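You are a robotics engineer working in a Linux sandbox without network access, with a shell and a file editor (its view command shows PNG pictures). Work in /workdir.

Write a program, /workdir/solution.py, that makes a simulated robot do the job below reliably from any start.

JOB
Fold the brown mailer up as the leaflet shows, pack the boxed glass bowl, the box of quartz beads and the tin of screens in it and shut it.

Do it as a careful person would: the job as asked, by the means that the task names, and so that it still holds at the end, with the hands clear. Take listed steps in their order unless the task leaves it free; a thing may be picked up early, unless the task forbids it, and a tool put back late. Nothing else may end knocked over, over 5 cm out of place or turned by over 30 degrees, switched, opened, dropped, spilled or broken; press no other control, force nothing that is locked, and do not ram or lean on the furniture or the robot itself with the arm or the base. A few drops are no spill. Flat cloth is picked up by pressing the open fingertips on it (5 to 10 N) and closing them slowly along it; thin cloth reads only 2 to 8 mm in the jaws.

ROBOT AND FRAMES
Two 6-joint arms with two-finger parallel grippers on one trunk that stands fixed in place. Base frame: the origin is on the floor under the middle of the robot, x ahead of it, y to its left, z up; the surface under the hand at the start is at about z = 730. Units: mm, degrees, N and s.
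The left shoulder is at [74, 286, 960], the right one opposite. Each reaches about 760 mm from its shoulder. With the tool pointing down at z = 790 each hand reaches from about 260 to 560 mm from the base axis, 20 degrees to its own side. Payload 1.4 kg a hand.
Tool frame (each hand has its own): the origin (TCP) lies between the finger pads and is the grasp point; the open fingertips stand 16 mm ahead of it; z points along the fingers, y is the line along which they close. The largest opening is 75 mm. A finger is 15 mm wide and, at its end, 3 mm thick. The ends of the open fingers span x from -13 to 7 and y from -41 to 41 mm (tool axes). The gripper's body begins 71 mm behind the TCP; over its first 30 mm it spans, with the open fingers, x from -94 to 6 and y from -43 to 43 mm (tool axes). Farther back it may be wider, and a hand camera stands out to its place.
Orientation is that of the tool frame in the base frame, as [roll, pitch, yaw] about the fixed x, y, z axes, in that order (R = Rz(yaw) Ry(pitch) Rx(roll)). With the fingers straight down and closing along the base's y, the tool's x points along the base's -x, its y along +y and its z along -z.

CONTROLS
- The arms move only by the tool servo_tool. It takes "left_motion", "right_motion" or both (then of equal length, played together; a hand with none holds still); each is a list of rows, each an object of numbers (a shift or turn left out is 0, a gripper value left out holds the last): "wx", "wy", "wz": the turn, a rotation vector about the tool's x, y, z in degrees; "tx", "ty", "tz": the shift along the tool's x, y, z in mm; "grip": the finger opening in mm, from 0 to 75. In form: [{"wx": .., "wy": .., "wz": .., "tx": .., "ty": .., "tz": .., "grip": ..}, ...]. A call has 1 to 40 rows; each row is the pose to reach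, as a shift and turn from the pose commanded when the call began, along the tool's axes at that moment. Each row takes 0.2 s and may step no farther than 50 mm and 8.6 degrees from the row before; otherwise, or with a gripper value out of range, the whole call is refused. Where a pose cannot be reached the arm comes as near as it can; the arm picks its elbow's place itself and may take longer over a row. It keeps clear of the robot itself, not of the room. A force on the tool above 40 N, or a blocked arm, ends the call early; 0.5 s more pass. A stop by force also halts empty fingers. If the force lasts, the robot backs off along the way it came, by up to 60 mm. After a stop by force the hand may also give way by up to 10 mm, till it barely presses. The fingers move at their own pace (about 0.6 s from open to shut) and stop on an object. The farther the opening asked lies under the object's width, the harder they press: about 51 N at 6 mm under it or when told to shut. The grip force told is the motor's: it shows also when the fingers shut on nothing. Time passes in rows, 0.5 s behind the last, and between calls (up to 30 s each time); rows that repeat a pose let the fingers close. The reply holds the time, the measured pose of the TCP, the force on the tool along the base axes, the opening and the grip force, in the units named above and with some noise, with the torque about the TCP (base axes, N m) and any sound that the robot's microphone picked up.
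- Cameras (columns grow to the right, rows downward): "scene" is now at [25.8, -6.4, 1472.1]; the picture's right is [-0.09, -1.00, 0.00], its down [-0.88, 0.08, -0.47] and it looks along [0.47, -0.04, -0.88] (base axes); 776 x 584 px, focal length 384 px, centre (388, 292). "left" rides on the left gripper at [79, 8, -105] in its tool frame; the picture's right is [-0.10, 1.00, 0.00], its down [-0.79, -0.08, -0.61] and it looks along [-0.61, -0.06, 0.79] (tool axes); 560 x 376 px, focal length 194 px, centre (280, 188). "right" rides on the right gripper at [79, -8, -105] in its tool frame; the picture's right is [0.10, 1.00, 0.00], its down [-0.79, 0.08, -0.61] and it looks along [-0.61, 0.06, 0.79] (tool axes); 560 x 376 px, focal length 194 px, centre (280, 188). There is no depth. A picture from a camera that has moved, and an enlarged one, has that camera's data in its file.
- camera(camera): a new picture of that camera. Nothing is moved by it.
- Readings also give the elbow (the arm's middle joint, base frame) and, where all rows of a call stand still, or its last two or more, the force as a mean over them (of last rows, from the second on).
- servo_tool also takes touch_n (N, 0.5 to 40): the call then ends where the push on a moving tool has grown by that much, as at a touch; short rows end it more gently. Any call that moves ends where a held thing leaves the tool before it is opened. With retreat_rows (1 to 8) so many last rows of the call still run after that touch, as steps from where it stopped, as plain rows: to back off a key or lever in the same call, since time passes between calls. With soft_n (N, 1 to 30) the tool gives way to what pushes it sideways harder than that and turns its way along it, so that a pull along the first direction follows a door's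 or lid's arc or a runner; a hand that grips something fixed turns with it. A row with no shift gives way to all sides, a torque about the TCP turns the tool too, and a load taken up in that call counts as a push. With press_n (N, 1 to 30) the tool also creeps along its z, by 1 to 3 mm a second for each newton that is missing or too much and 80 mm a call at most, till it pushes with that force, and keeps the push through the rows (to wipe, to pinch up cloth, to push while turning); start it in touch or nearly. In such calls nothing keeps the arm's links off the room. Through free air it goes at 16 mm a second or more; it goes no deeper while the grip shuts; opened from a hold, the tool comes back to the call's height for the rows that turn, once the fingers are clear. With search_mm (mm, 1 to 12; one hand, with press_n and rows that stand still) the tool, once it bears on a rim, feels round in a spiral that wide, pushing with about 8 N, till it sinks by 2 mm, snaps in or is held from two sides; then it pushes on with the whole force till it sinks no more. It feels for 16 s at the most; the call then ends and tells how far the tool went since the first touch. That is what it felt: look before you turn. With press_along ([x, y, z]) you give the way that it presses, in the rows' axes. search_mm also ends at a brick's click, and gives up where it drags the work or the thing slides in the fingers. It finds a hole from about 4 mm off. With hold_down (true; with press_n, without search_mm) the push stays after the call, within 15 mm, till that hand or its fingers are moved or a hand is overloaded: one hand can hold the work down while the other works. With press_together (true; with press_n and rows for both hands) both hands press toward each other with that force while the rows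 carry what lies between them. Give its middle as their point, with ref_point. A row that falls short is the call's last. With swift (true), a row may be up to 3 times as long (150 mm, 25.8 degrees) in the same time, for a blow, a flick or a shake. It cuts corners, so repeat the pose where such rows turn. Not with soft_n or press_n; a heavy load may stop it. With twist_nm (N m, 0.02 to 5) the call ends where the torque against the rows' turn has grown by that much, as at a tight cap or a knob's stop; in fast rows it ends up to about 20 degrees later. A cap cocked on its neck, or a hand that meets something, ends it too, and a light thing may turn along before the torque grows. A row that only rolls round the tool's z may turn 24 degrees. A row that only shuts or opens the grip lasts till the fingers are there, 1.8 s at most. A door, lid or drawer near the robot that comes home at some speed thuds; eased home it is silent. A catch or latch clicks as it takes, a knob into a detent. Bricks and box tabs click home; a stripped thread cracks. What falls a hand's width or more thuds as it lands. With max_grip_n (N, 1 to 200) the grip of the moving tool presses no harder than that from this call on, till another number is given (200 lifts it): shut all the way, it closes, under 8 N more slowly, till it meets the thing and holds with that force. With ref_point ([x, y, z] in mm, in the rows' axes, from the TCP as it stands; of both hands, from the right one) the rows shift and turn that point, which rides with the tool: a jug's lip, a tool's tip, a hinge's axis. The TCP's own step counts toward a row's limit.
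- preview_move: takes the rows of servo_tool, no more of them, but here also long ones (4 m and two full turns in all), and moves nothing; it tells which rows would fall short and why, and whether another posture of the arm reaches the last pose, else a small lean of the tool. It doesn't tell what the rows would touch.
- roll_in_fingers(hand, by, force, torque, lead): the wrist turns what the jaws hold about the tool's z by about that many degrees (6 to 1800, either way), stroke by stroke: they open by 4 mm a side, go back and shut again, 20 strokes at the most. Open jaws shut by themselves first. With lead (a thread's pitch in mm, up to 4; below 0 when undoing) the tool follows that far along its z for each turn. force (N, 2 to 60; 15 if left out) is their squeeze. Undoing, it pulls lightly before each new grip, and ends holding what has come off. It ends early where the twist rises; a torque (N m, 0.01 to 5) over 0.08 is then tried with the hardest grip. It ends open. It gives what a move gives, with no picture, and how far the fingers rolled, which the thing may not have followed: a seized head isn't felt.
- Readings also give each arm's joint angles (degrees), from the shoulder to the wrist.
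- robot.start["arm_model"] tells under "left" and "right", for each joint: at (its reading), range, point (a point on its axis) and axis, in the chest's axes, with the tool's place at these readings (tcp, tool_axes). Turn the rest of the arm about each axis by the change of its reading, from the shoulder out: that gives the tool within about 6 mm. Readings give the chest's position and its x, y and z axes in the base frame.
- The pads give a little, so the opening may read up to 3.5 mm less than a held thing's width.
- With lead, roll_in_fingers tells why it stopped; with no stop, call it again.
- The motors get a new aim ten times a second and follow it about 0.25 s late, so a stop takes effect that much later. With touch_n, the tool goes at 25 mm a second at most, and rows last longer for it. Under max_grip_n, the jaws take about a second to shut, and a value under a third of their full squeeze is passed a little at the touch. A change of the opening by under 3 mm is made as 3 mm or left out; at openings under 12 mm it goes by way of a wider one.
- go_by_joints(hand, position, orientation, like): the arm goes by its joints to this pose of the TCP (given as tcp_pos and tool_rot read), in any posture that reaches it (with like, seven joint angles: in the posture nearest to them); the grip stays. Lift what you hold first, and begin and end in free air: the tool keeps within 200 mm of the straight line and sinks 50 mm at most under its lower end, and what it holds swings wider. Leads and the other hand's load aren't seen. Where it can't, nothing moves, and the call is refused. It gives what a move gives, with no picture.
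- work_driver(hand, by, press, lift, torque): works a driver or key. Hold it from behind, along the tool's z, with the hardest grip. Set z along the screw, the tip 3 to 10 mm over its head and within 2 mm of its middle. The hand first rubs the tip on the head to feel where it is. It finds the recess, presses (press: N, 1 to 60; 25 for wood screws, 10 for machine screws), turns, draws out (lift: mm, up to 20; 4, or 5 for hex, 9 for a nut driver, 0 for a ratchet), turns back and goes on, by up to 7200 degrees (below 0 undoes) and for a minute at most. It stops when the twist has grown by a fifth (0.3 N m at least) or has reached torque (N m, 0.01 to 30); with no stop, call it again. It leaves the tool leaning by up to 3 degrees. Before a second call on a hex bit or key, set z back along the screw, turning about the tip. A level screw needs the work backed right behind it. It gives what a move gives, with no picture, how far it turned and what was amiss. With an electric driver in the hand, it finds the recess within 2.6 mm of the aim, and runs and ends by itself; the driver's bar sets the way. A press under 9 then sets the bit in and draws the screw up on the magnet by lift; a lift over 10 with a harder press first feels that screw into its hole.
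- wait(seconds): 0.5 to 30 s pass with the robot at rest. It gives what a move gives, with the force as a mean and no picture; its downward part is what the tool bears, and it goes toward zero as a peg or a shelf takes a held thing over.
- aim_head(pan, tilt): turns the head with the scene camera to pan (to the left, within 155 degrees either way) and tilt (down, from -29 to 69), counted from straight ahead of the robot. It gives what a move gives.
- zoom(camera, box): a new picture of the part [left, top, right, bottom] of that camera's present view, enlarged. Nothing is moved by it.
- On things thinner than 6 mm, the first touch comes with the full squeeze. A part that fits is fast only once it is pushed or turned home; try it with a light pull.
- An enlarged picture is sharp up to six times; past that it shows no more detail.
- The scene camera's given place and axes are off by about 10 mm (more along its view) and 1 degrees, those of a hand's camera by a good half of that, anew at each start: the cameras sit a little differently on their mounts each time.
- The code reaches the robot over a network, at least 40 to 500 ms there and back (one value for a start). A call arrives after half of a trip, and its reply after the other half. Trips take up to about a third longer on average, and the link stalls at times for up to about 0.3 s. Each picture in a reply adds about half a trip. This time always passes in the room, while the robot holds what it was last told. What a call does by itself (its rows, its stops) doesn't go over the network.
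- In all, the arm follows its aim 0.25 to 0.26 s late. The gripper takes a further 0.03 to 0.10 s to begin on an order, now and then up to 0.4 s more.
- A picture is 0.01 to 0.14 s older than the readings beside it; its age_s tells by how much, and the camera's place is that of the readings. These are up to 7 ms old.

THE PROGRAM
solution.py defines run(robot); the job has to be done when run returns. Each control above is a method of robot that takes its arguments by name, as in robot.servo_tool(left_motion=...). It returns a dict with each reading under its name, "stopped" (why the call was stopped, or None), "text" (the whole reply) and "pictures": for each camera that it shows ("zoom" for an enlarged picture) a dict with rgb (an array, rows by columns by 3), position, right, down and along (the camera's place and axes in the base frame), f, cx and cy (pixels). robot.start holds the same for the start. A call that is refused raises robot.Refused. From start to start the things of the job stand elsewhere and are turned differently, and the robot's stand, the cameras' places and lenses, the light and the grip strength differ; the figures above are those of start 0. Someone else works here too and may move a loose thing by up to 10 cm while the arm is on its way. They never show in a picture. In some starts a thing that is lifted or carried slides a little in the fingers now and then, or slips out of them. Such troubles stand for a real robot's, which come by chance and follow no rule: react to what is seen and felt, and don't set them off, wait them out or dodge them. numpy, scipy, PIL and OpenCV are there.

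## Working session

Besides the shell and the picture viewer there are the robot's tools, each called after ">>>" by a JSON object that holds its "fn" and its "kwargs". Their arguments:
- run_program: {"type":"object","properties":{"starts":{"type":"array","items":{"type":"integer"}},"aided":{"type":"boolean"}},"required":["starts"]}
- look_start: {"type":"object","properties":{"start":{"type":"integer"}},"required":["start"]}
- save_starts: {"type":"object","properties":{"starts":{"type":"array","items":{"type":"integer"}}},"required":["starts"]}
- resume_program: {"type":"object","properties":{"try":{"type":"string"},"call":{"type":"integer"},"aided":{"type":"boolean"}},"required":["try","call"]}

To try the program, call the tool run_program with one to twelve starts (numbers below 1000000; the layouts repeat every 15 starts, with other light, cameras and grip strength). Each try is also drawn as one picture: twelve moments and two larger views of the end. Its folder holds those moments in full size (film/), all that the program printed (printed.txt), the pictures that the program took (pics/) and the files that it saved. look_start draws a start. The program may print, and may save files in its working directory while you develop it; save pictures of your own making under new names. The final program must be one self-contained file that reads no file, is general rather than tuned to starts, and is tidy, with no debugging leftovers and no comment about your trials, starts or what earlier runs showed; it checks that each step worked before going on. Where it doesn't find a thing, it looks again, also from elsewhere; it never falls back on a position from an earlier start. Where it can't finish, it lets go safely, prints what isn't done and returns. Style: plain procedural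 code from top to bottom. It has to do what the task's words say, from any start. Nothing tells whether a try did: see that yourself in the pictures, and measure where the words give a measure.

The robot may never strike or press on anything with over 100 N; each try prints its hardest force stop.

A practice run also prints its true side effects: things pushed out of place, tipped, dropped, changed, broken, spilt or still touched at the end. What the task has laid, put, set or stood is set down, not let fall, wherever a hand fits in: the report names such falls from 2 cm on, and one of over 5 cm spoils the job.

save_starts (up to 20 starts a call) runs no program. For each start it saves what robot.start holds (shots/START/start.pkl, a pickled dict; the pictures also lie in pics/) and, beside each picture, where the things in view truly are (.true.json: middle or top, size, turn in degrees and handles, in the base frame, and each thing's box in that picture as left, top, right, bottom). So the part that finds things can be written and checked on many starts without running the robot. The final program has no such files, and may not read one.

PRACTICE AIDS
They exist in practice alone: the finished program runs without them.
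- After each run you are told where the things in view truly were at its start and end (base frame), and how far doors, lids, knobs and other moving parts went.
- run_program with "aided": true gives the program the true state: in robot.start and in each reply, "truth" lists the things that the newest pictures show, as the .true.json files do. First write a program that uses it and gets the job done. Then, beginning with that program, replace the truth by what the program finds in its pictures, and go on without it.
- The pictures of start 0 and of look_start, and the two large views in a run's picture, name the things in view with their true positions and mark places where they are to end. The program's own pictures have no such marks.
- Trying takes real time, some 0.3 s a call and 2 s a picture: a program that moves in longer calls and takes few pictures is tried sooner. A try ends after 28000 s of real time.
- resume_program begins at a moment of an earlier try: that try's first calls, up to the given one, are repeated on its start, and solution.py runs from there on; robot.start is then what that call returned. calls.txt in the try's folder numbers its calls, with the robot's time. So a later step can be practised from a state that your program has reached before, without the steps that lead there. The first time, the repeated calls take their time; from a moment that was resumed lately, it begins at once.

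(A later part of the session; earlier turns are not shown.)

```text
truly, parts that move: brown mailer front wall turns from 90 (shut) to 0 (open) degrees: 0 at the start, 0 to 0.1 on the way, 0.1 at the end; brown mailer right front ear turns from 90 (shut) to 0 (open) degrees: -0 at the start, -0 to -0 on the way, 0 at the end; brown mailer left front ear turns from 90 (shut) to 0 (open) degrees: -0 at the start, -0 to 0.2 on the way, 0.2 at the end; brown mailer right outer wall turns from 90 (shut) to 0 (open) degrees: 0 at the start, 0 to 0.1 on the way, 0.1 at the end; brown mailer left outer wall turns from 90 (shut) to 0 (open) degrees: 0 at the start, 0 to 0.4 on the way, 0.1 at the end; brown mailer right wall top turns from 90 (shut) to 0 (open) degrees: 0 at the start, -0.2 to 0 on the way, -0.2 at the end; brown mailer left wall top turns from 90 (shut) to 0 (open) degrees: 0 at the start, -0.1 to 0 on the way, -0.1 at the end; brown mailer right inner wall turns from 90 (shut) to 0 (open) degrees: 0 at the start, 0 to 0 on the way, 0 at the end
Not done: could not raise the back wall, nor do what follows it.

start 18: the program ran to its end; ended at 1556 s after 593 calls; force stops 0; side effects: none; picture: runs/083_start18/film.png
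truly, at the start (base frame, mm): brown mailer middle [480.0, 261.0, 731.0], turned -92.0 degrees; boxed glass bowl middle [568.0, -59.0, 742.0], turned 50.0 degrees; brown mailer inside top [484.0, 261.0, 733.0], turned -92.0 degrees; box of quartz beads middle [457.0, -166.0, 739.0], turned 57.0 degrees; tin of screens middle [415.0, -41.0, 739.0], turned 77.0 degrees; brown mailer right front ear middle [385.0, 142.0, 731.0], turned to -0.0 degrees (shut 90.0, open 0.0); brown mailer front wall middle [388.0, 264.0, 731.0], turned to 0.0 degrees (shut 90.0, open 0.0); brown mailer right outer wall middle [476.0, 131.0, 731.0], turned to 0.0 degrees (shut 90.0, open 0.0); brown mailer right wall top middle [475.0, 96.0, 731.0], turned to 0.0 degrees (shut 90.0, open 0.0); brown mailer right inner wall middle [474.0, 62.0, 731.0], turned to 0.0 degrees (shut 90.0, open 0.0); brown mailer left front ear middle [393.0, 386.0, 731.0], turned to -0.0 degrees (shut 90.0, open 0.0); brown mailer right back ear middle [568.0, 136.0, 731.0], turned to 0.0 degrees (shut 90.0, open 0.0); brown mailer left outer wall middle [485.0, 391.0, 731.0], turned to 0.0 degrees (shut 90.0, open 0.0); brown mailer back wall middle [573.0, 258.0, 731.0], turned to -0.0 degrees (shut 90.0, open 0.0); brown mailer left wall top middle [486.0, 426.0, 731.0], turned to 0.0 degrees (shut 90.0, open 0.0); brown mailer left inner wall middle [487.0, 460.0, 731.0], turned to 0.0 degrees (shut 90.0, open 0.0)
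truly, at the end (base frame, mm): brown mailer middle [437.0, 19.0, 731.0], turned -92.0 degrees; brown mailer left wall top middle [440.0, 114.0, 794.0], turned to 90.9 degrees (shut 90.0, open 0.0); brown mailer right wall top middle [433.0, -76.0, 795.0], turned to 87.2 degrees (shut 90.0, open 0.0); brown mailer left outer wall middle [440.0, 117.0, 763.0], turned to 89.6 degrees (shut 90.0, open 0.0); brown mailer left front ear middle [406.0, 115.0, 762.0], turned to 89.5 degrees (shut 90.0, open 0.0); brown mailer left inner wall middle [440.0, 110.0, 763.0], turned to 88.5 degrees (shut 90.0, open 0.0); brown mailer left lid wing middle [441.0, 105.0, 769.0], turned to 92.0 degrees (shut 90.0, open 0.0); brown mailer right outer wall middle [433.0, -80.0, 763.0], turned to 89.6 degrees (shut 90.0, open 0.0); brown mailer right front ear middle [399.0, -75.0, 762.0], turned to 89.5 degrees (shut 90.0, open 0.0); brown mailer right inner wall middle [433.0, -73.0, 764.0], turned to 92.2 degrees (shut 90.0, open 0.0); brown mailer right lid wing middle [434.0, -68.0, 769.0], turned to 91.1 degrees (shut 90.0, open 0.0); brown mailer lid middle [437.0, 19.0, 792.0], turned to 91.5 degrees (shut 90.0, open 0.0); brown mailer tuck flap middle [378.0, 21.0, 762.0], turned to 88.1 degrees (shut 90.0, open 0.0); brown mailer front wall middle [375.0, 21.0, 763.0], turned to 89.3 degrees (shut 90.0, open 0.0); brown mailer back wall middle [498.0, 16.0, 763.0], turned to 90.7 degrees (shut 90.0, open 0.0); mailer leaflet middle [767.0, -126.0, 863.0], turned -88.0 degrees
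truly, parts that move: brown mailer right front ear turns from 90 (shut) to 0 (open) degrees: -0 at the start, -27.9 to 150.3 on the way, 89.5 at the end; brown mailer front wall turns from 90 (shut) to 0 (open) degrees: 0 at the start, -24.2 to 146.9 on the way, 89.3 at the end; brown mailer right outer wall turns from 90 (shut) to 0 (open) degrees: 0 at the start, 0 to 90.4 on the way, 89.6 at the end; brown mailer right wall top turns from 90 (shut) to 0 (open) degrees: 0 at the start, -0.2 to 98.9 on the way, 87.2 at the end; brown mailer right inner wall turns from 90 (shut) to 0 (open) degrees: 0 at the start, 0 to 103.7 on the way, 92.2 at the end; brown mailer left front ear turns from 90 (shut) to 0 (open) degrees: -0 at the start, -27.9 to 148.1 on the way, 89.5 at the end; brown mailer right back ear turns from 90 (shut) to 0 (open) degrees: 0 at the start, 0 to 136.9 on the way, 89.5 at the end; brown mailer left outer wall turns from 90 (shut) to 0 (open) degrees: 0 at the start, 0 to 90.1 on the way, 89.6 at the end
move the mailer x2 | The mailer is folded, packed and shut.

start 19: the program ran to its end; ended at 487 s after 172 calls; force stops 0; side effects: none; picture: runs/083_start19/film.png
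truly, at the start (base frame, mm): brown mailer middle [439.0, 262.0, 731.0], turned -30.0 degrees; boxed glass bowl middle [525.0, -83.0, 742.0], turned 131.0 degrees; brown mailer inside top [441.0, 266.0, 733.0], turned -30.0 degrees; box of quartz beads middle [339.0, 0.0, 739.0], turned 45.0 degrees; tin of screens middle [424.0, -84.0, 739.0], turned -62.0 degrees; brown mailer left front ear middle [287.0, 245.0, 731.0], turned to -0.0 degrees (shut 90.0, open 0.0); brown mailer left outer wall middle [327.0, 328.0, 731.0], turned to 0.0 degrees (shut 90.0, open 0.0); brown mailer front wall middle [393.0, 182.0, 731.0], turned to 0.0 degrees (shut 90.0, open 0.0); brown mailer left wall top middle [297.0, 345.0, 731.0], turned to 0.0 degrees (shut 90.0, open 0.0); brown mailer left inner wall middle [267.0, 362.0, 731.0], turned to 0.0 degrees (shut 90.0, open 0.0); brown mailer left back ear middle [380.0, 403.0, 731.0], turned to 0.0 degrees (shut 90.0, open 0.0); brown mailer back wall middle [486.0, 343.0, 731.0], turned to 0.0 degrees (shut 90.0, open 0.0); brown mailer right front ear middle [499.0, 121.0, 731.0], turned to -0.0 degrees (shut 90.0, open 0.0); brown mailer right outer wall middle [552.0, 197.0, 731.0], turned to 0.0 degrees (shut 90.0, open 0.0); brown mailer left lid wing middle [437.0, 478.0, 731.0], turned to 0.0 degrees (shut 90.0, open 0.0); brown mailer right wall top middle [582.0, 179.0, 731.0], turned to 0.0 degrees (shut 90.0, open 0.0)
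truly, at the end (base frame, mm): brown mailer middle [439.0, 262.0, 731.0], turned -30.0 degrees; boxed glass bowl middle [521.0, -264.0, 742.0], turned 179.0 degrees; brown mailer inside top [441.0, 266.0, 733.0], turned -30.0 degrees; tin of screens middle [327.0, -295.0, 739.0], turned -3.0 degrees; brown mailer right inner wall middle [611.0, 162.0, 731.0], turned to 0.0 degrees (shut 90.0, open 0.0); brown mailer left inner wall middle [267.0, 362.0, 731.0], turned to 0.0 degrees (shut 90.0, open 0.0); brown mailer right wall top middle [582.0, 179.0, 731.0], turned to 0.0 degrees (shut 90.0, open 0.0); brown mailer left wall top middle [297.0, 345.0, 731.0], turned to 0.0 degrees (shut 90.0, open 0.0); brown mailer right outer wall middle [552.0, 197.0, 731.0], turned to 0.0 degrees (shut 90.0, open 0.0); brown mailer right front ear middle [499.0, 121.0, 731.0], turned to -0.0 degrees (shut 90.0, open 0.0); brown mailer left outer wall middle [327.0, 328.0, 731.0], turned to 0.0 degrees (shut 90.0, open 0.0); brown mailer left front ear middle [287.0, 245.0, 731.0], turned to -0.0 degrees (shut 90.0, open 0.0); brown mailer right back ear middle [591.0, 280.0, 731.0], turned to 0.0 degrees (shut 90.0, open 0.0); brown mailer left back ear middle [380.0, 403.0, 731.0], turned to 0.0 degrees (shut 90.0, open 0.0); mailer leaflet middle [686.0, -126.0, 863.0], turned -89.0 degrees; brown mailer front wall middle [393.0, 182.0, 731.0], turned to 0.0 degrees (shut 90.0, open 0.0)
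truly, parts that move: brown mailer left front ear turns from 90 (shut) to 0 (open) degrees: -0 at the start, -0 to -0 on the way, -0 at the end; brown mailer left outer wall turns from 90 (shut) to 0 (open) degrees: 0 at the start, 0 to 0 on the way, 0 at the end; brown mailer front wall turns from 90 (shut) to 0 (open) degrees: 0 at the start, 0 to 0 on the way, 0 at the end; brown mailer left wall top turns from 90 (shut) to 0 (open) degrees: 0 at the start, 0 to 0 on the way, 0 at the end; brown mailer left inner wall turns from 90 (shut) to 0 (open) degrees: 0 at the start, 0 to 0 on the way, 0 at the end; brown mailer left back ear turns from 90 (shut) to 0 (open) degrees: 0 at the start, 0 to 0 on the way, 0 at the end; brown mailer back wall turns from 90 (shut) to 0 (open) degrees: 0 at the start, 0 to 0 on the way, 0 at the end; brown mailer right front ear turns from 90 (shut) to 0 (open) degrees: -0 at the start, -0 to -0 on the way, -0 at the end
While trying to slide the blank within reach: there is no room to raise the back wall | Not done: could not slide the blank within reach, nor do what follows it.

start 20: the program ran to its end; ended at 595 s after 259 calls; force stops 0; side effects: none; picture: runs/083_start20/film.png
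truly, at the start (base frame, mm): brown mailer middle [382.0, 27.0, 731.0], turned -74.0 degrees; boxed glass bowl middle [311.0, -266.0, 742.0], turned 35.0 degrees; brown mailer inside top [386.0, 28.0, 733.0], turned -74.0 degrees; box of quartz beads middle [475.0, -309.0, 739.0], turned -127.0 degrees; tin of screens middle [547.0, -216.0, 739.0], turned 41.0 degrees; brown mailer front wall middle [293.0, 1.0, 731.0], turned to 0.0 degrees (shut 90.0, open 0.0); brown mailer left front ear middle [259.0, 119.0, 731.0], turned to -0.0 degrees (shut 90.0, open 0.0); brown mailer left outer wall middle [345.0, 152.0, 731.0], turned to 0.0 degrees (shut 90.0, open 0.0); brown mailer left wall top middle [335.0, 185.0, 731.0], turned to 0.0 degrees (shut 90.0, open 0.0); brown mailer left inner wall middle [325.0, 218.0, 731.0], turned to 0.0 degrees (shut 90.0, open 0.0); brown mailer left back ear middle [435.0, 171.0, 731.0], turned to 0.0 degrees (shut 90.0, open 0.0); brown mailer back wall middle [471.0, 54.0, 731.0], turned to -0.0 degrees (shut 90.0, open 0.0); brown mailer right front ear middle [328.0, -116.0, 731.0], turned to -0.0 degrees (shut 90.0, open 0.0); brown mailer right outer wall middle [419.0, -97.0, 731.0], turned to 0.0 degrees (shut 90.0, open 0.0); brown mailer right back ear middle [504.0, -64.0, 731.0], turned to 0.0 degrees (shut 90.0, open 0.0); brown mailer right wall top middle [428.0, -131.0, 731.0], turned to 0.0 degrees (shut 90.0, open 0.0)
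truly, at the end (base frame, mm): brown mailer middle [363.0, 104.0, 731.0], turned -71.0 degrees; boxed glass bowl middle [311.0, -266.0, 742.0], turned 35.0 degrees; brown mailer inside top [367.0, 106.0, 733.0], turned -71.0 degrees; box of quartz beads middle [475.0, -309.0, 739.0], turned -127.0 degrees; tin of screens middle [399.0, -385.0, 739.0], turned 98.0 degrees; brown mailer right inner wall middle [428.0, -84.0, 732.0], turned to -0.0 degrees (shut 90.0, open 0.0); brown mailer left inner wall middle [298.0, 292.0, 732.0], turned to 0.0 degrees (shut 90.0, open 0.0); brown mailer right wall top middle [417.0, -52.0, 732.0], turned to -0.1 degrees (shut 90.0, open 0.0); brown mailer left wall top middle [309.0, 260.0, 732.0], turned to -0.0 degrees (shut 90.0, open 0.0); brown mailer right outer wall middle [406.0, -19.0, 732.0], turned to 0.1 degrees (shut 90.0, open 0.0); brown mailer left outer wall middle [321.0, 227.0, 732.0], turned to 0.1 degrees (shut 90.0, open 0.0); brown mailer right front ear middle [317.0, -41.0, 732.0], turned to 0.1 degrees (shut 90.0, open 0.0); brown mailer left front ear middle [237.0, 190.0, 732.0], turned to 0.0 degrees (shut 90.0, open 0.0); brown mailer left back ear middle [410.0, 250.0, 732.0], turned to 0.0 degrees (shut 90.0, open 0.0); brown mailer right back ear middle [490.0, 18.0, 732.0], turned to 0.1 degrees (shut 90.0, open 0.0); brown mailer front wall middle [276.0, 74.0, 732.0], turned to 0.2 degrees (shut 90.0, open 0.0)
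truly, parts that move: brown mailer front wall turns from 90 (shut) to 0 (open) degrees: 0 at the start, 0 to 0.2 on the way, 0.2 at the end; brown mailer left front ear turns from 90 (shut) to 0 (open) degrees: -0 at the start, -0 to 0.1 on the way, 0 at the end; brown mailer left outer wall turns from 90 (shut) to 0 (open) degrees: 0 at the start, 0 to 0.7 on the way, 0.1 at the end; brown mailer left wall top turns from 90 (shut) to 0 (open) degrees: 0 at the start, 0 to 0 on the way, -0 at the end; brown mailer left inner wall turns from 90 (shut) to 0 (open) degrees: 0 at the start, 0 to 0 on the way, 0 at the end; brown mailer left back ear turns from 90 (shut) to 0 (open) degrees: 0 at the start, 0 to 0.1 on the way, 0 at the end; brown mailer back wall turns from 90 (shut) to 0 (open) degrees: -0 at the start, -0 to 5.7 on the way, 0.1 at the end; brown mailer right front ear turns from 90 (shut) to 0 (open) degrees: -0 at the start, -0 to 0.1 on the way, 0.1 at the end
Not done: could not raise the back wall, nor do what follows it.

start 22: the program ran to its end; ended at 1390 s after 511 calls; force stops 0; side effects: none; picture: runs/083_start22/film.png
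truly, at the start (base frame, mm): brown mailer middle [342.0, 346.0, 731.0], turned -92.0 degrees; boxed glass bowl middle [380.0, -43.0, 742.0], turned 94.0 degrees; brown mailer inside top [346.0, 346.0, 733.0], turned -92.0 degrees; box of quartz beads middle [278.0, -40.0, 739.0], turned 155.0 degrees; tin of screens middle [475.0, -157.0, 739.0], turned 156.0 degrees; brown mailer back wall middle [435.0, 343.0, 731.0], turned to -0.0 degrees (shut 90.0, open 0.0); brown mailer front wall middle [249.0, 350.0, 731.0], turned to 0.0 degrees (shut 90.0, open 0.0); brown mailer right outer wall middle [337.0, 216.0, 731.0], turned to 0.0 degrees (shut 90.0, open 0.0); brown mailer right back ear middle [429.0, 220.0, 731.0], turned to 0.0 degrees (shut 90.0, open 0.0); brown mailer left outer wall middle [347.0, 476.0, 731.0], turned to 0.0 degrees (shut 90.0, open 0.0); brown mailer left back ear middle [438.0, 465.0, 731.0], turned to 0.0 degrees (shut 90.0, open 0.0); brown mailer right wall top middle [335.0, 181.0, 731.0], turned to 0.0 degrees (shut 90.0, open 0.0); brown mailer lid middle [526.0, 339.0, 731.0], turned to -0.0 degrees (shut 90.0, open 0.0); brown mailer right front ear middle [245.0, 227.0, 731.0], turned to -0.0 degrees (shut 90.0, open 0.0); brown mailer left wall top middle [348.0, 511.0, 731.0], turned to 0.0 degrees (shut 90.0, open 0.0); brown mailer left front ear middle [255.0, 472.0, 731.0], turned to -0.0 degrees (shut 90.0, open 0.0)
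truly, at the end (base frame, mm): brown mailer middle [410.0, 28.0, 731.0], turned -89.0 degrees; brown mailer right wall top middle [411.0, -67.0, 795.0], turned to 87.0 degrees (shut 90.0, open 0.0); brown mailer left wall top middle [409.0, 123.0, 795.0], turned to 89.2 degrees (shut 90.0, open 0.0); brown mailer right outer wall middle [411.0, -71.0, 763.0], turned to 89.6 degrees (shut 90.0, open 0.0); brown mailer right front ear middle [377.0, -68.0, 762.0], turned to 89.5 degrees (shut 90.0, open 0.0); brown mailer left outer wall middle [409.0, 126.0, 763.0], turned to 89.6 degrees (shut 90.0, open 0.0); brown mailer right inner wall middle [411.0, -64.0, 764.0], turned to 92.3 degrees (shut 90.0, open 0.0); brown mailer right lid wing middle [411.0, -59.0, 769.0], turned to 91.2 degrees (shut 90.0, open 0.0); brown mailer left front ear middle [375.0, 123.0, 762.0], turned to 89.5 degrees (shut 90.0, open 0.0); brown mailer left inner wall middle [409.0, 119.0, 764.0], turned to 90.2 degrees (shut 90.0, open 0.0); brown mailer left lid wing middle [410.0, 114.0, 769.0], turned to 91.2 degrees (shut 90.0, open 0.0); brown mailer lid middle [410.0, 28.0, 792.0], turned to 91.0 degrees (shut 90.0, open 0.0); mailer leaflet middle [637.0, -119.0, 863.0], turned -87.0 degrees; brown mailer front wall middle [348.0, 27.0, 763.0], turned to 89.2 degrees (shut 90.0, open 0.0); brown mailer tuck flap middle [351.0, 27.0, 762.0], turned to 88.6 degrees (shut 90.0, open 0.0); brown mailer back wall middle [471.0, 28.0, 763.0], turned to 91.2 degrees (shut 90.0, open 0.0)
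truly, parts that move: brown mailer back wall turns from 90 (shut) to 0 (open) degrees: -0 at the start, -0 to 129.2 on the way, 91.2 at the end; brown mailer front wall turns from 90 (shut) to 0 (open) degrees: 0 at the start, 0 to 146.8 on the way, 89.2 at the end; brown mailer right outer wall turns from 90 (shut) to 0 (open) degrees: 0 at the start, -0.1 to 90.3 on the way, 89.6 at the end; brown mailer right back ear turns from 90 (shut) to 0 (open) degrees: 0 at the start, 0 to 144.4 on the way, 89.6 at the end; brown mailer left outer wall turns from 90 (shut) to 0 (open) degrees: 0 at the start, 0 to 90 on the way, 89.6 at the end; brown mailer left back ear turns from 90 (shut) to 0 (open) degrees: 0 at the start, 0 to 142.1 on the way, 89.6 at the end; brown mailer right wall top turns from 90 (shut) to 0 (open) degrees: 0 at the start, -0.3 to 99.2 on the way, 87 at the end; brown mailer lid turns from 90 (shut) to 0 (open) degrees: -0 at the start, -2 to 91 on the way, 91 at the end
slide the blank within reach x2 | The mailer is folded, packed and shut.

start 23: the program ran to its end; ended at 1208 s after 427 calls; force stops 0; side effects: none; picture: runs/083_start23/film.png
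truly, at the start (base frame, mm): brown mailer middle [403.0, 42.0, 731.0], turned -68.0 degrees; boxed glass bowl middle [374.0, -232.0, 742.0], turned -81.0 degrees; brown mailer inside top [406.0, 44.0, 733.0], turned -68.0 degrees; box of quartz beads middle [449.0, -290.0, 739.0], turned -67.0 degrees; tin of screens middle [455.0, -393.0, 739.0], turned -169.0 degrees; brown mailer front wall middle [317.0, 7.0, 731.0], turned to 0.0 degrees (shut 90.0, open 0.0); brown mailer left front ear middle [272.0, 121.0, 731.0], turned to -0.0 degrees (shut 90.0, open 0.0); brown mailer right front ear middle [363.0, -106.0, 731.0], turned to -0.0 degrees (shut 90.0, open 0.0); brown mailer left outer wall middle [354.0, 163.0, 731.0], turned to 0.0 degrees (shut 90.0, open 0.0); brown mailer left wall top middle [341.0, 195.0, 731.0], turned to 0.0 degrees (shut 90.0, open 0.0); brown mailer right outer wall middle [451.0, -78.0, 731.0], turned to 0.0 degrees (shut 90.0, open 0.0); brown mailer left inner wall middle [328.0, 227.0, 731.0], turned to 0.0 degrees (shut 90.0, open 0.0); brown mailer back wall middle [489.0, 77.0, 731.0], turned to -0.0 degrees (shut 90.0, open 0.0); brown mailer right wall top middle [464.0, -111.0, 731.0], turned to 0.0 degrees (shut 90.0, open 0.0); brown mailer left back ear middle [442.0, 190.0, 731.0], turned to 0.0 degrees (shut 90.0, open 0.0); brown mailer right inner wall middle [477.0, -143.0, 731.0], turned to 0.0 degrees (shut 90.0, open 0.0)
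truly, at the end (base frame, mm): brown mailer middle [405.0, 12.0, 731.0], turned -88.0 degrees; brown mailer right wall top middle [408.0, -84.0, 795.0], turned to 86.7 degrees (shut 90.0, open 0.0); brown mailer left wall top middle [402.0, 107.0, 795.0], turned to 88.1 degrees (shut 90.0, open 0.0); brown mailer right outer wall middle [408.0, -87.0, 763.0], turned to 89.6 degrees (shut 90.0, open 0.0); brown mailer right front ear middle [374.0, -85.0, 762.0], turned to 89.5 degrees (shut 90.0, open 0.0); brown mailer left outer wall middle [402.0, 110.0, 763.0], turned to 89.6 degrees (shut 90.0, open 0.0); brown mailer right inner wall middle [408.0, -80.0, 764.0], turned to 92.6 degrees (shut 90.0, open 0.0); brown mailer right lid wing middle [408.0, -75.0, 769.0], turned to 91.0 degrees (shut 90.0, open 0.0); brown mailer left front ear middle [368.0, 106.0, 762.0], turned to 89.5 degrees (shut 90.0, open 0.0); brown mailer left inner wall middle [403.0, 103.0, 764.0], turned to 91.3 degrees (shut 90.0, open 0.0); brown mailer left lid wing middle [403.0, 97.0, 769.0], turned to 92.5 degrees (shut 90.0, open 0.0); brown mailer lid middle [406.0, 12.0, 792.0], turned to 91.0 degrees (shut 90.0, open 0.0); brown mailer front wall middle [343.0, 10.0, 763.0], turned to 89.2 degrees (shut 90.0, open 0.0); brown mailer tuck flap middle [346.0, 10.0, 762.0], turned to 88.6 degrees (shut 90.0, open 0.0); brown mailer back wall middle [466.0, 13.0, 763.0], turned to 91.2 degrees (shut 90.0, open 0.0); mailer leaflet middle [661.0, -333.0, 863.0], turned -88.0 degrees
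truly, parts that move: brown mailer front wall turns from 90 (shut) to 0 (open) degrees: 0 at the start, 0 to 147.5 on the way, 89.2 at the end; brown mailer left front ear turns from 90 (shut) to 0 (open) degrees: -0 at the start, -30.2 to 148.6 on the way, 89.5 at the end; brown mailer right front ear turns from 90 (shut) to 0 (open) degrees: -0 at the start, -30.2 to 153.4 on the way, 89.5 at the end; brown mailer left outer wall turns from 90 (shut) to 0 (open) degrees: 0 at the start, 0 to 90.3 on the way, 89.6 at the end; brown mailer left wall top turns from 90 (shut) to 0 (open) degrees: 0 at the start, 0 to 99.4 on the way, 88.1 at the end; brown mailer right outer wall turns from 90 (shut) to 0 (open) degrees: 0 at the start, 0 to 90.4 on the way, 89.6 at the end; brown mailer left inner wall turns from 90 (shut) to 0 (open) degrees: 0 at the start, 0 to 112.3 on the way, 91.3 at the end; brown mailer back wall turns from 90 (shut) to 0 (open) degrees: -0 at the start, -0 to 131.2 on the way, 91.2 at the end
The mailer is folded, packed and shut.

start 24: the program ran to its end; ended at 1242 s after 487 calls; force stops 0; side effects: none; picture: runs/083_start24/film.png
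truly, at the start (base frame, mm): brown mailer middle [451.0, 237.0, 731.0], turned -93.0 degrees; boxed glass bowl middle [376.0, -43.0, 742.0], turned -32.0 degrees; brown mailer inside top [455.0, 236.0, 733.0], turned -93.0 degrees; box of quartz beads middle [403.0, -247.0, 739.0], turned -117.0 degrees; tin of screens middle [445.0, -167.0, 739.0], turned -58.0 degrees; brown mailer right inner wall middle [442.0, 38.0, 731.0], turned to 0.0 degrees (shut 90.0, open 0.0); brown mailer right wall top middle [443.0, 72.0, 731.0], turned to 0.0 degrees (shut 90.0, open 0.0); brown mailer right front ear middle [354.0, 119.0, 731.0], turned to -0.0 degrees (shut 90.0, open 0.0); brown mailer front wall middle [358.0, 241.0, 731.0], turned to 0.0 degrees (shut 90.0, open 0.0); brown mailer right outer wall middle [445.0, 107.0, 731.0], turned to 0.0 degrees (shut 90.0, open 0.0); brown mailer right back ear middle [537.0, 110.0, 731.0], turned to 0.0 degrees (shut 90.0, open 0.0); brown mailer left front ear middle [365.0, 363.0, 731.0], turned to -0.0 degrees (shut 90.0, open 0.0); mailer leaflet middle [672.0, -179.0, 863.0], turned -87.0 degrees; brown mailer back wall middle [544.0, 232.0, 731.0], turned to -0.0 degrees (shut 90.0, open 0.0); brown mailer left outer wall middle [457.0, 366.0, 731.0], turned to 0.0 degrees (shut 90.0, open 0.0); brown mailer left wall top middle [458.0, 401.0, 731.0], turned to 0.0 degrees (shut 90.0, open 0.0)
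truly, at the end (base frame, mm): brown mailer middle [415.0, 8.0, 731.0], turned -89.0 degrees; brown mailer right wall top middle [417.0, -87.0, 795.0], turned to 87.2 degrees (shut 90.0, open 0.0); brown mailer left wall top middle [413.0, 103.0, 794.0], turned to 92.0 degrees (shut 90.0, open 0.0); brown mailer right outer wall middle [417.0, -91.0, 763.0], turned to 89.6 degrees (shut 90.0, open 0.0); brown mailer left outer wall middle [413.0, 106.0, 763.0], turned to 89.6 degrees (shut 90.0, open 0.0); brown mailer right front ear middle [382.0, -88.0, 762.0], turned to 89.5 degrees (shut 90.0, open 0.0); brown mailer left front ear middle [379.0, 102.0, 762.0], turned to 89.5 degrees (shut 90.0, open 0.0); brown mailer right inner wall middle [417.0, -83.0, 764.0], turned to 92.1 degrees (shut 90.0, open 0.0); brown mailer right lid wing middle [417.0, -79.0, 769.0], turned to 91.2 degrees (shut 90.0, open 0.0); brown mailer left lid wing middle [414.0, 95.0, 769.0], turned to 91.0 degrees (shut 90.0, open 0.0); brown mailer left inner wall middle [413.0, 99.0, 763.0], turned to 87.3 degrees (shut 90.0, open 0.0); brown mailer lid middle [415.0, 8.0, 792.0], turned to 91.0 degrees (shut 90.0, open 0.0); brown mailer front wall middle [353.0, 7.0, 763.0], turned to 89.2 degrees (shut 90.0, open 0.0); brown mailer tuck flap middle [356.0, 7.0, 762.0], turned to 88.6 degrees (shut 90.0, open 0.0); brown mailer back wall middle [476.0, 9.0, 763.0], turned to 91.2 degrees (shut 90.0, open 0.0); mailer leaflet middle [672.0, -179.0, 863.0], turned -87.0 degrees
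truly, parts that move: brown mailer right inner wall turns from 90 (shut) to 0 (open) degrees: 0 at the start, 0 to 105.4 on the way, 92.1 at the end; brown mailer right wall top turns from 90 (shut) to 0 (open) degrees: 0 at the start, -0.1 to 98.7 on the way, 87.2 at the end; brown mailer right front ear turns from 90 (shut) to 0 (open) degrees: -0 at the start, -22.2 to 156.1 on the way, 89.5 at the end; brown mailer front wall turns from 90 (shut) to 0 (open) degrees: 0 at the start, 0 to 144.3 on the way, 89.2 at the end; brown mailer right outer wall turns from 90 (shut) to 0 (open) degrees: 0 at the start, 0 to 90.3 on the way, 89.6 at the end; brown mailer right back ear turns from 90 (shut) to 0 (open) degrees: 0 at the start, 0 to 145.8 on the way, 89.5 at the end; brown mailer left front ear turns from 90 (shut) to 0 (open) degrees: -0 at the start, -22.2 to 148.4 on the way, 89.5 at the end; brown mailer back wall turns from 90 (shut) to 0 (open) degrees: -0 at the start, -0 to 131 on the way, 91.2 at the end
fold the right ears in x2 | The mailer is folded, packed and shut.

start 26: the program ran to its end; ended at 768 s after 340 calls; force stops 0; side effects: none; picture: runs/083_start26/film.png
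truly, at the start (base frame, mm): brown mailer middle [453.0, 122.0, 731.0], turned -122.0 degrees; boxed glass bowl middle [306.0, -224.0, 742.0], turned -108.0 degrees; brown mailer inside top [456.0, 120.0, 733.0], turned -122.0 degrees; box of quartz beads middle [450.0, -307.0, 739.0], turned 22.0 degrees; tin of screens middle [516.0, -161.0, 739.0], turned -150.0 degrees; brown mailer right front ear middle [309.0, 68.0, 731.0], turned to -0.0 degrees (shut 90.0, open 0.0); brown mailer right outer wall middle [383.0, 13.0, 731.0], turned to 0.0 degrees (shut 90.0, open 0.0); brown mailer right wall top middle [364.0, -17.0, 731.0], turned to 0.0 degrees (shut 90.0, open 0.0); brown mailer front wall middle [374.0, 172.0, 731.0], turned to 0.0 degrees (shut 90.0, open 0.0); brown mailer right inner wall middle [346.0, -46.0, 731.0], turned to 0.0 degrees (shut 90.0, open 0.0); brown mailer right back ear middle [464.0, -30.0, 731.0], turned to 0.0 degrees (shut 90.0, open 0.0); brown mailer back wall middle [531.0, 72.0, 731.0], turned to -0.0 degrees (shut 90.0, open 0.0); brown mailer left front ear middle [441.0, 275.0, 731.0], turned to -0.0 degrees (shut 90.0, open 0.0); brown mailer left outer wall middle [522.0, 232.0, 731.0], turned to 0.0 degrees (shut 90.0, open 0.0); brown mailer right lid wing middle [550.0, -70.0, 731.0], turned to 0.0 degrees (shut 90.0, open 0.0); brown mailer lid middle [608.0, 23.0, 731.0], turned to -0.0 degrees (shut 90.0, open 0.0)
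truly, at the end (base frame, mm): brown mailer middle [356.0, 172.0, 731.0], turned -77.0 degrees; boxed glass bowl middle [348.0, -249.0, 742.0], turned -178.0 degrees; brown mailer inside top [360.0, 173.0, 733.0], turned -77.0 degrees; box of quartz beads middle [450.0, -307.0, 739.0], turned 22.0 degrees; tin of screens middle [516.0, -161.0, 739.0], turned -150.0 degrees; brown mailer left inner wall middle [313.0, 366.0, 732.0], turned to -0.0 degrees (shut 90.0, open 0.0); brown mailer right inner wall middle [400.0, -22.0, 732.0], turned to 0.0 degrees (shut 90.0, open 0.0); brown mailer left wall top middle [321.0, 333.0, 732.0], turned to 0.4 degrees (shut 90.0, open 0.0); brown mailer right wall top middle [392.0, 11.0, 732.0], turned to -0.1 degrees (shut 90.0, open 0.0); brown mailer left outer wall middle [328.0, 299.0, 732.0], turned to 0.0 degrees (shut 90.0, open 0.0); brown mailer right outer wall middle [385.0, 45.0, 732.0], turned to 0.0 degrees (shut 90.0, open 0.0); brown mailer right front ear middle [294.0, 33.0, 732.0], turned to 0.0 degrees (shut 90.0, open 0.0); brown mailer left front ear middle [240.0, 272.0, 732.0], turned to 0.0 degrees (shut 90.0, open 0.0); brown mailer left back ear middle [419.0, 311.0, 732.0], turned to -0.0 degrees (shut 90.0, open 0.0); brown mailer right back ear middle [473.0, 72.0, 732.0], turned to 0.0 degrees (shut 90.0, open 0.0); brown mailer left lid wing middle [514.0, 320.0, 732.0], turned to 0.7 degrees (shut 90.0, open 0.0)
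truly, parts that move: brown mailer right front ear turns from 90 (shut) to 0 (open) degrees: -0 at the start, -0 to -0 on the way, 0 at the end; brown mailer right outer wall turns from 90 (shut) to 0 (open) degrees: 0 at the start, 0 to 0 on the way, 0 at the end; brown mailer right wall top turns from 90 (shut) to 0 (open) degrees: 0 at the start, -0.1 to 0 on the way, -0.1 at the end; brown mailer front wall turns from 90 (shut) to 0 (open) degrees: 0 at the start, 0 to 0.2 on the way, 0.2 at the end; brown mailer right inner wall turns from 90 (shut) to 0 (open) degrees: 0 at the start, 0 to 0.1 on the way, 0 at the end; brown mailer right back ear turns from 90 (shut) to 0 (open) degrees: 0 at the start, 0 to 0 on the way, 0 at the end; brown mailer back wall turns from 90 (shut) to 0 (open) degrees: -0 at the start, -0 to 5.5 on the way, 0.6 at the end; brown mailer left front ear turns from 90 (shut) to 0 (open) degrees: -0 at the start, -0 to 0.1 on the way, 0 at the end
set the tin of screens aside x3 | Not done: could not raise the back wall, nor do what follows it.

start 27: the program ran to its end; ended at 1180 s after 521 calls; force stops 0; side effects: none; picture: runs/083_start27/film.png
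truly, at the start (base frame, mm): brown mailer middle [398.0, 228.0, 731.0], turned -90.0 degrees; boxed glass bowl middle [428.0, -71.0, 742.0], turned 102.0 degrees; brown mailer inside top [402.0, 228.0, 733.0], turned -90.0 degrees; box of quartz beads middle [275.0, -102.0, 739.0], turned -177.0 degrees; tin of screens middle [429.0, -168.0, 739.0], turned -132.0 degrees; brown mailer front wall middle [305.0, 228.0, 731.0], turned to 0.0 degrees (shut 90.0, open 0.0); brown mailer right front ear middle [306.0, 106.0, 731.0], turned to -0.0 degrees (shut 90.0, open 0.0); brown mailer right outer wall middle [398.0, 98.0, 731.0], turned to 0.0 degrees (shut 90.0, open 0.0); brown mailer right wall top middle [398.0, 63.0, 731.0], turned to 0.0 degrees (shut 90.0, open 0.0); brown mailer back wall middle [491.0, 228.0, 731.0], turned to -0.0 degrees (shut 90.0, open 0.0); brown mailer right back ear middle [490.0, 106.0, 731.0], turned to 0.0 degrees (shut 90.0, open 0.0); brown mailer right inner wall middle [398.0, 29.0, 731.0], turned to 0.0 degrees (shut 90.0, open 0.0); brown mailer left front ear middle [306.0, 351.0, 731.0], turned to -0.0 degrees (shut 90.0, open 0.0); brown mailer left outer wall middle [398.0, 358.0, 731.0], turned to 0.0 degrees (shut 90.0, open 0.0); brown mailer left back ear middle [490.0, 350.0, 731.0], turned to 0.0 degrees (shut 90.0, open 0.0); brown mailer left wall top middle [398.0, 393.0, 731.0], turned to 0.0 degrees (shut 90.0, open 0.0)
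truly, at the end (base frame, mm): brown mailer middle [421.0, 11.0, 731.0], turned -90.0 degrees; boxed glass bowl middle [416.0, -34.0, 745.0], turned 0.0 degrees; brown mailer inside top [425.0, 11.0, 733.0], turned -90.0 degrees; box of quartz beads middle [275.0, -102.0, 739.0], turned -177.0 degrees; tin of screens middle [480.0, -325.0, 739.0], turned -68.0 degrees; brown mailer right lid wing middle [483.0, -100.0, 855.0], turned to -1.3 degrees (shut 90.0, open 0.0); brown mailer left lid wing middle [484.0, 121.0, 855.0], turned to -0.2 degrees (shut 90.0, open 0.0); brown mailer right wall top middle [421.0, -84.0, 795.0], turned to 87.7 degrees (shut 90.0, open 0.0); brown mailer left wall top middle [421.0, 106.0, 795.0], turned to 89.6 degrees (shut 90.0, open 0.0); brown mailer right outer wall middle [421.0, -88.0, 763.0], turned to 89.6 degrees (shut 90.0, open 0.0); brown mailer right front ear middle [386.0, -84.0, 762.0], turned to 89.5 degrees (shut 90.0, open 0.0); brown mailer left outer wall middle [421.0, 110.0, 763.0], turned to 89.6 degrees (shut 90.0, open 0.0); brown mailer right inner wall middle [421.0, -80.0, 764.0], turned to 91.6 degrees (shut 90.0, open 0.0); brown mailer left front ear middle [387.0, 106.0, 762.0], turned to 89.5 degrees (shut 90.0, open 0.0); brown mailer left inner wall middle [421.0, 102.0, 764.0], turned to 89.7 degrees (shut 90.0, open 0.0); brown mailer right back ear middle [455.0, -84.0, 762.0], turned to 89.5 degrees (shut 90.0, open 0.0)
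truly, parts that move: brown mailer front wall turns from 90 (shut) to 0 (open) degrees: 0 at the start, 0 to 147.3 on the way, 89.3 at the end; brown mailer right front ear turns from 90 (shut) to 0 (open) degrees: -0 at the start, -29.4 to 153.4 on the way, 89.5 at the end; brown mailer right outer wall turns from 90 (shut) to 0 (open) degrees: 0 at the start, 0 to 90.3 on the way, 89.6 at the end; brown mailer right wall top turns from 90 (shut) to 0 (open) degrees: 0 at the start, -0.2 to 99.1 on the way, 87.7 at the end; brown mailer back wall turns from 90 (shut) to 0 (open) degrees: -0 at the start, -0 to 130.8 on the way, 89.6 at the end; brown mailer right back ear turns from 90 (shut) to 0 (open) degrees: 0 at the start, 0 to 141.2 on the way, 89.5 at the end; brown mailer right inner wall turns from 90 (shut) to 0 (open) degrees: 0 at the start, 0 to 109.4 on the way, 91.6 at the end; brown mailer left front ear turns from 90 (shut) to 0 (open) degrees: -0 at the start, -29.4 to 146.8 on the way, 89.5 at the end
While trying to pack the box of quartz beads: the box of quartz beads is not where it was seen | Not done: could not pack the box of quartz beads, nor do what follows it.

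start 29: the program ran to its end; ended at 560 s after 255 calls; force stops 0; side effects: none; picture: runs/083_start29/film.png
truly, at the start (base frame, mm): brown mailer middle [391.0, 125.0, 731.0], turned -61.0 degrees; boxed glass bowl middle [454.0, -334.0, 742.0], turned -8.0 degrees; brown mailer inside top [395.0, 127.0, 733.0], turned -61.0 degrees; box of quartz beads middle [314.0, -306.0, 739.0], turned -76.0 degrees; tin of screens middle [415.0, -196.0, 739.0], turned 163.0 degrees; brown mailer front wall middle [310.0, 80.0, 731.0], turned to 0.0 degrees (shut 90.0, open 0.0); brown mailer left front ear middle [251.0, 188.0, 731.0], turned to -0.0 degrees (shut 90.0, open 0.0); brown mailer right front ear middle [371.0, -26.0, 731.0], turned to -0.0 degrees (shut 90.0, open 0.0); brown mailer left outer wall middle [328.0, 239.0, 731.0], turned to 0.0 degrees (shut 90.0, open 0.0); brown mailer right outer wall middle [455.0, 12.0, 731.0], turned to 0.0 degrees (shut 90.0, open 0.0); brown mailer right inner wall middle [488.0, -48.0, 731.0], turned to 0.0 degrees (shut 90.0, open 0.0); mailer leaflet middle [639.0, -242.0, 863.0], turned -98.0 degrees; brown mailer left wall top middle [311.0, 269.0, 731.0], turned to 0.0 degrees (shut 90.0, open 0.0); brown mailer right wall top middle [472.0, -18.0, 731.0], turned to 0.0 degrees (shut 90.0, open 0.0); brown mailer back wall middle [473.0, 171.0, 731.0], turned to -0.0 degrees (shut 90.0, open 0.0); brown mailer left inner wall middle [294.0, 299.0, 731.0], turned to 0.0 degrees (shut 90.0, open 0.0)
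truly, at the end (base frame, mm): brown mailer middle [376.0, 120.0, 731.0], turned -50.0 degrees; boxed glass bowl middle [454.0, -334.0, 742.0], turned -8.0 degrees; brown mailer inside top [379.0, 122.0, 733.0], turned -50.0 degrees; box of quartz beads middle [314.0, -306.0, 739.0], turned -76.0 degrees; tin of screens middle [383.0, -414.0, 739.0], turned -127.0 degrees; brown mailer left inner wall middle [247.0, 271.0, 732.0], turned to -0.0 degrees (shut 90.0, open 0.0); brown mailer right inner wall middle [505.0, -32.0, 732.0], turned to -0.0 degrees (shut 90.0, open 0.0); brown mailer left wall top middle [269.0, 245.0, 732.0], turned to -0.0 degrees (shut 90.0, open 0.0); brown mailer right wall top middle [483.0, -6.0, 732.0], turned to -0.0 degrees (shut 90.0, open 0.0); brown mailer left outer wall middle [292.0, 219.0, 732.0], turned to 0.1 degrees (shut 90.0, open 0.0); brown mailer right outer wall middle [460.0, 20.0, 732.0], turned to 0.0 degrees (shut 90.0, open 0.0); mailer leaflet middle [639.0, -242.0, 863.0], turned -98.0 degrees; brown mailer right front ear middle [385.0, -33.0, 732.0], turned to 0.0 degrees (shut 90.0, open 0.0); brown mailer left front ear middle [227.0, 154.0, 732.0], turned to 0.0 degrees (shut 90.0, open 0.0); brown mailer left back ear middle [367.0, 272.0, 732.0], turned to -0.0 degrees (shut 90.0, open 0.0); brown mailer right back ear middle [525.0, 85.0, 732.0], turned to 0.0 degrees (shut 90.0, open 0.0)
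truly, parts that move: brown mailer front wall turns from 90 (shut) to 0 (open) degrees: 0 at the start, 0 to 0.1 on the way, 0.1 at the end; brown mailer left front ear turns from 90 (shut) to 0 (open) degrees: -0 at the start, -0 to -0 on the way, 0 at the end; brown mailer right front ear turns from 90 (shut) to 0 (open) degrees: -0 at the start, -0 to -0 on the way, 0 at the end; brown mailer left outer wall turns from 90 (shut) to 0 (open) degrees: 0 at the start, 0 to 0.1 on the way, 0.1 at the end; brown mailer right outer wall turns from 90 (shut) to 0 (open) degrees: 0 at the start, 0 to 0 on the way, 0 at the end; brown mailer right inner wall turns from 90 (shut) to 0 (open) degrees: 0 at the start, 0 to 0 on the way, -0 at the end; brown mailer left wall top turns from 90 (shut) to 0 (open) degrees: 0 at the start, 0 to 0 on the way, -0 at the end; brown mailer right wall top turns from 90 (shut) to 0 (open) degrees: 0 at the start, 0 to 0 on the way, -0 at the end
Not done: could not raise the back wall, nor do what follows it.
```

```bash
cd /workdir
grep -h "^END" runs/083_*/log.txt | cut -c1-50; for s in 15 17; do echo == $s; awk '/STEP.*raise the back/{f=1} f' runs/083_start$s/log.txt | grep -v "^   !" | head -24 | cut -c1-150; done
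```

```text
END 260 clock 576 real 818 cpu 28 {'Rfe': 0, 'Ri':
END 562 clock 1291 real 2148 cpu 57 {'Ri': 86, 'Rf
END 310 clock 680 real 997 cpu 32 {'Lfe': 0, 'Li':
END 593 clock 1555 real 2806 cpu 72 {'Lfe': 90, 'L
END 172 clock 486 real 678 cpu 119 {'Li': 0, 'Lbe'
END 259 clock 594 real 926 cpu 27 {'Rfe': 0, 'Ri':
END 511 clock 1390 real 2336 cpu 77 {'Lfe': 90, 'L
END 427 clock 1207 real 1973 cpu 46 {'Rfe': 90, 'R
END 487 clock 1241 real 2122 cpu 61 {'Ri': 92, 'Rt
END 340 clock 767 real 1163 cpu 42 {'Lfe': 0, 'fro
END 521 clock 1179 real 1869 cpu 67 {'Li': 90, 'Lf
END 255 clock 560 real 878 cpu 27 {'Rfe': 0, 'Ri':
== 15
STEP 115 raise the back wall clock 222 real 282 cpu 23 [385.  125.8   9.2]
TRY 1 raise the back wall
117 hold_down:1128 r [-28 -70   3] e [-1  0  0] F [-2 -2  3] w0.0  
118 hold_down:1129 r [-28 -70   3] e [-3 -4 -5] F [-4 -3 12] w0.0  
120 prise_lid:1323 l [236 118   0] e [-5  2  0] F [-7  1  9] w0.0  
121 prise_lid:1324 r [-28 -70   3] e [-1 -3 -3] F [-3 -1 11] w0.0  
122 prise_lid:1325 l [229 116   0] e [-2  2 -1] F [ 6  5 10] w0.0  
123 prise_lid:1327 l [226 116  32] e [-4  1 -4] F [10  2 -3] w0.0 back=5 Lw=4 lid=5 
124 prise_lid:1327 l [203 116  90] e [-30  -9  -9] F [ 6  0 -1] w0.0 back=0 Lw=0 lid=-0 
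125 prise_lid:1329 l [241 120  20] e [-3 -2  1] F [-8  1  2] w0.0  
127 prise_lid:1323 l [236 118   0] e [-6  1  0] F [0 1 9] w0.0  
128 prise_lid:1324 r [-28 -70   3] e [ 0 -3 -3] F [-2 -1  8] w0.0  
129 prise_lid:1325 l [229 116   0] e [-4  0 -1] F [4 3 8] w0.0  
130 prise_lid:1327 l [226 116  32] e [-5  0 -6] F [11  3 -2] w0.0 back=5 Lw=3 lid=4 box[384 126  10] 
131 prise_lid:1327 l [203 116  90] e [-31  -8  -9] F [ 3 -1 -1] w0.0 back=0 Lw=0 lid=-1 
132 prise_lid:1329 l [241 120  20] e [-3 -3  1] F [-2  0  0] w0.0  
134 prise_lid:1323 l [236 118   0] e [-5  2  0] F [-1  1  9] w0.0  
135 prise_lid:1324 r [-28 -70   3] e [ 0 -3 -3] F [-1  0  8] w0.0  
136 prise_lid:1325 l [229 116   0] e [-3 -1 -1] F [4 4 8] w0.0  
137 prise_lid:1327 l [226 116  32] e [-6 -1 -5] F [ 6  2 -2] w0.0 back=5 Lw=3 lid=4 
138 prise_lid:1327 l [203 116  90] e [-31  -8  -8] F [ 8 -1 -1] w0.0 back=-0 Lw=1 lid=0 box[382 127  11] 
139 prise_lid:1329 l [241 120  20] e [-1  0  2] F [-8  0  2] w0.0  
140 lift_off:1133 r [-28 -70  10] e [0 1 0] F [ 1  0 -4] w0.0  
141 lift_off:1134 r [-28 -70  70] e [ 0  1 -1] F [ 3  0 -4] w0.0  
== 17
STEP 165 raise the back wall clock 320 real 403 cpu 27 [386.7 183.6  23.2]
TRY 1 raise the back wall
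167 hold_down:1128 r [-28 -70   3] e [-1 -1  0] F [-4 -1  3] w0.0  
168 hold_down:1129 r [-28 -70   3] e [-4 -3 -5] F [-4 -3 15] w0.0  
170 prise_lid:1323 l [236 118   0] e [-5  2 -1] F [-6  2  8] w0.0  
171 prise_lid:1324 r [-28 -70   3] e [-1 -3 -4] F [-3 -1 10] w0.0  
172 prise_lid:1325 l [229 116   0] e [-3  1 -2] F [7 4 8] w0.0  
173 prise_lid:1327 l [226 116  32] e [-5  0 -5] F [ 8  1 -3] w0.0 back=6 Lw=4 lid=5 
174 prise_lid:1327 l [203 116  90] e [-30  -9  -7] F [ 5 -1 -1] w0.0 back=0 Lw=0 lid=-0 
175 prise_lid:1329 l [241 120  20] e [0 0 1] F [-6  1  1] w0.0  
177 prise_lid:1323 l [236 118   0] e [-5  1 -1] F [-7  2  6] w0.0  
178 prise_lid:1324 r [-28 -70   3] e [ 0 -3 -4] F [-2 -1 10] w0.0  
179 prise_lid:1325 l [229 116   0] e [-4  0 -2] F [6 4 8] w0.0  
180 prise_lid:1327 l [226 116  32] e [-6 -1 -5] F [ 9  3 -2] w0.0 back=6 Lw=3 lid=5 
181 prise_lid:1327 l [203 116  90] e [-30  -9  -7] F [4 0 0] w0.0 back=0 Lw=1 lid=-0 
182 prise_lid:1329 l [241 120  20] e [-1 -1  1] F [-7  1  2] w0.0  
184 prise_lid:1323 l [236 118   0] e [-6  1 -1] F [4 0 8] w0.0  
185 prise_lid:1324 r [-28 -70   3] e [ 0 -3 -4] F [-2 -1  9] w0.0  
186 prise_lid:1325 l [229 116   0] e [-4  0 -2] F [8 4 7] w0.0  
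187 prise_lid:1327 l [226 116  32] e [-7 -1 -6] F [ 7  3 -2] w0.0 back=5 Lw=3 lid=5 box[385 182  25] 
188 prise_lid:1327 l [203 116  90] e [-30  -9  -7] F [ 5  1 -1] w0.0 back=0 Lw=1 lid=-0 
189 prise_lid:1329 l [241 120  20] e [-1 -1  2] F [-7  1  2] w0.0  
190 lift_off:1133 r [-28 -70  10] e [ 1 -1 -1] F [ 0  0 -2] w0.0  
191 lift_off:1134 r [-28 -70  70] e [ 1 -1 -1] F [ 1  1 -2] w0.0  
```

```bash
cd /workdir; for s in 16 18 22 23 24 27 20 26 29; do echo == $s $(grep -c "prise_lid:1323" runs/083_start$s/log.txt) tries; awk '/STEP.*raise the back/{f=1} f' runs/083_start$s/log.txt | grep  "prise_lid:132[357]" | head -4 | cut -c19-150; done
```

```text
== 16 1 tries
 l [236 118   0] e [-5  1  0] F [1 1 9] w0.0  
 l [229 116   0] e [-2  0 -1] F [8 5 7] w0.0  
 l [226 116  32] e [-3  0 -5] F [11  3 -2] w0.0 Lw=4 back=5 lid=5 
 l [203 116  90] e [-4  1 -4] F [8 4 0] w0.0 Lw=11 back=21 lid=14 
== 18 1 tries
 l [236 118   0] e [-3  2  0] F [-9 -1  6] w0.0  
 l [229 116   0] e [-1  1 -1] F [-1  3  5] w0.0  
 l [226 116  32] e [-3  0 -6] F [11  4 -1] w0.0 back=5 lid=5 Lw=4 
 l [203 116  90] e [-4  1 -4] F [12  4 -1] w0.0 back=21 lid=13 Lw=10 
== 22 3 tries
 l [236 118   0] e [-4  1  0] F [-8  0  8] w0.0  
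 l [229 116   0] e [-1  0 -1] F [7 5 8] w0.0  
 l [226 116  32] e [-4  0 -5] F [10  3 -2] w0.0 back=5 Lw=4 lid=5 
 l [203 116  90] e [-31  -8  -8] F [ 6  0 -1] w0.0 back=-0 Lw=0 lid=0 
== 23 1 tries
 l [236 118   0] e [-4  3 -1] F [-7  2 12] w0.0  
 l [229 116   0] e [-2  3 -1] F [ 1  7 10] w0.0  
 l [226 116  32] e [-5  1 -5] F [ 9  3 -2] w0.0 back=5 Lw=4 lid=5 
 l [203 116  90] e [-6  1 -3] F [9 3 0] w0.0 back=21 Lw=12 lid=13 box[381 114  22] 
== 24 2 tries
 l [236 118   0] e [-4  2  0] F [ 4  0 10] w0.0  
 l [229 116   0] e [-2  1 -1] F [1 4 6] w0.0  
 l [226 116  32] e [-3  0 -5] F [ 3  5 -1] w0.0 back=5 Lw=4 lid=4 
 l [203 116  90] e [-30  -8  -9] F [ 8  1 -1] w0.0 back=-0 Lw=1 lid=0 
== 27 3 tries
 l [236 118   0] e [-5  2 -1] F [-5  0  8] w0.0  
 l [229 116   0] e [-3  1 -2] F [7 4 7] w0.0  
 l [226 116  32] e [-4  0 -5] F [ 4  3 -1] w0.0 back=5 Lw=4 lid=5 
 l [203 116  90] e [-31 -10  -8] F [6 1 0] w0.0 back=0 Lw=0 lid=-0 
== 20 15 tries
 l [236 118   0] e [-5  2 -1] F [-7  1  8] w0.0  
 l [229 116   0] e [-5 -1 -2] F [0 5 7] w0.0  
 l [226 116  32] e [-5  0 -6] F [ 7  4 -3] w0.0 back=5 Lw=4 lid=5 
 l [203 116  90] e [-30  -8  -8] F [ 2 -1 -1] w0.0 back=0 Lw=0 lid=-1 
== 26 15 tries
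 l [236 118   0] e [-5  2  0] F [5 1 6] w0.0  
 l [229 116   0] e [-3  1 -2] F [-1  3  8] w0.0  
 l [226 116  32] e [-3  0 -5] F [10  2 -2] w0.0 back=5 lid=5 Lw=4 
 l [203 116  90] e [-31 -10  -8] F [ 4  1 -2] w0.0 back=0 lid=-1 Lw=0 
== 29 15 tries
 l [236 118   0] e [-5  2 -1] F [-6  2  9] w0.0  
 l [229 116   0] e [-3  1 -1] F [7 5 8] w0.0  
 l [226 116  32] e [-6  1 -5] F [ 8  3 -2] w0.0 Lw=4 back=5 lid=5 
 l [203 116  90] e [-29  -7  -8] F [ 5 -2  0] w0.0 Lw=0 back=0 lid=-0 
```

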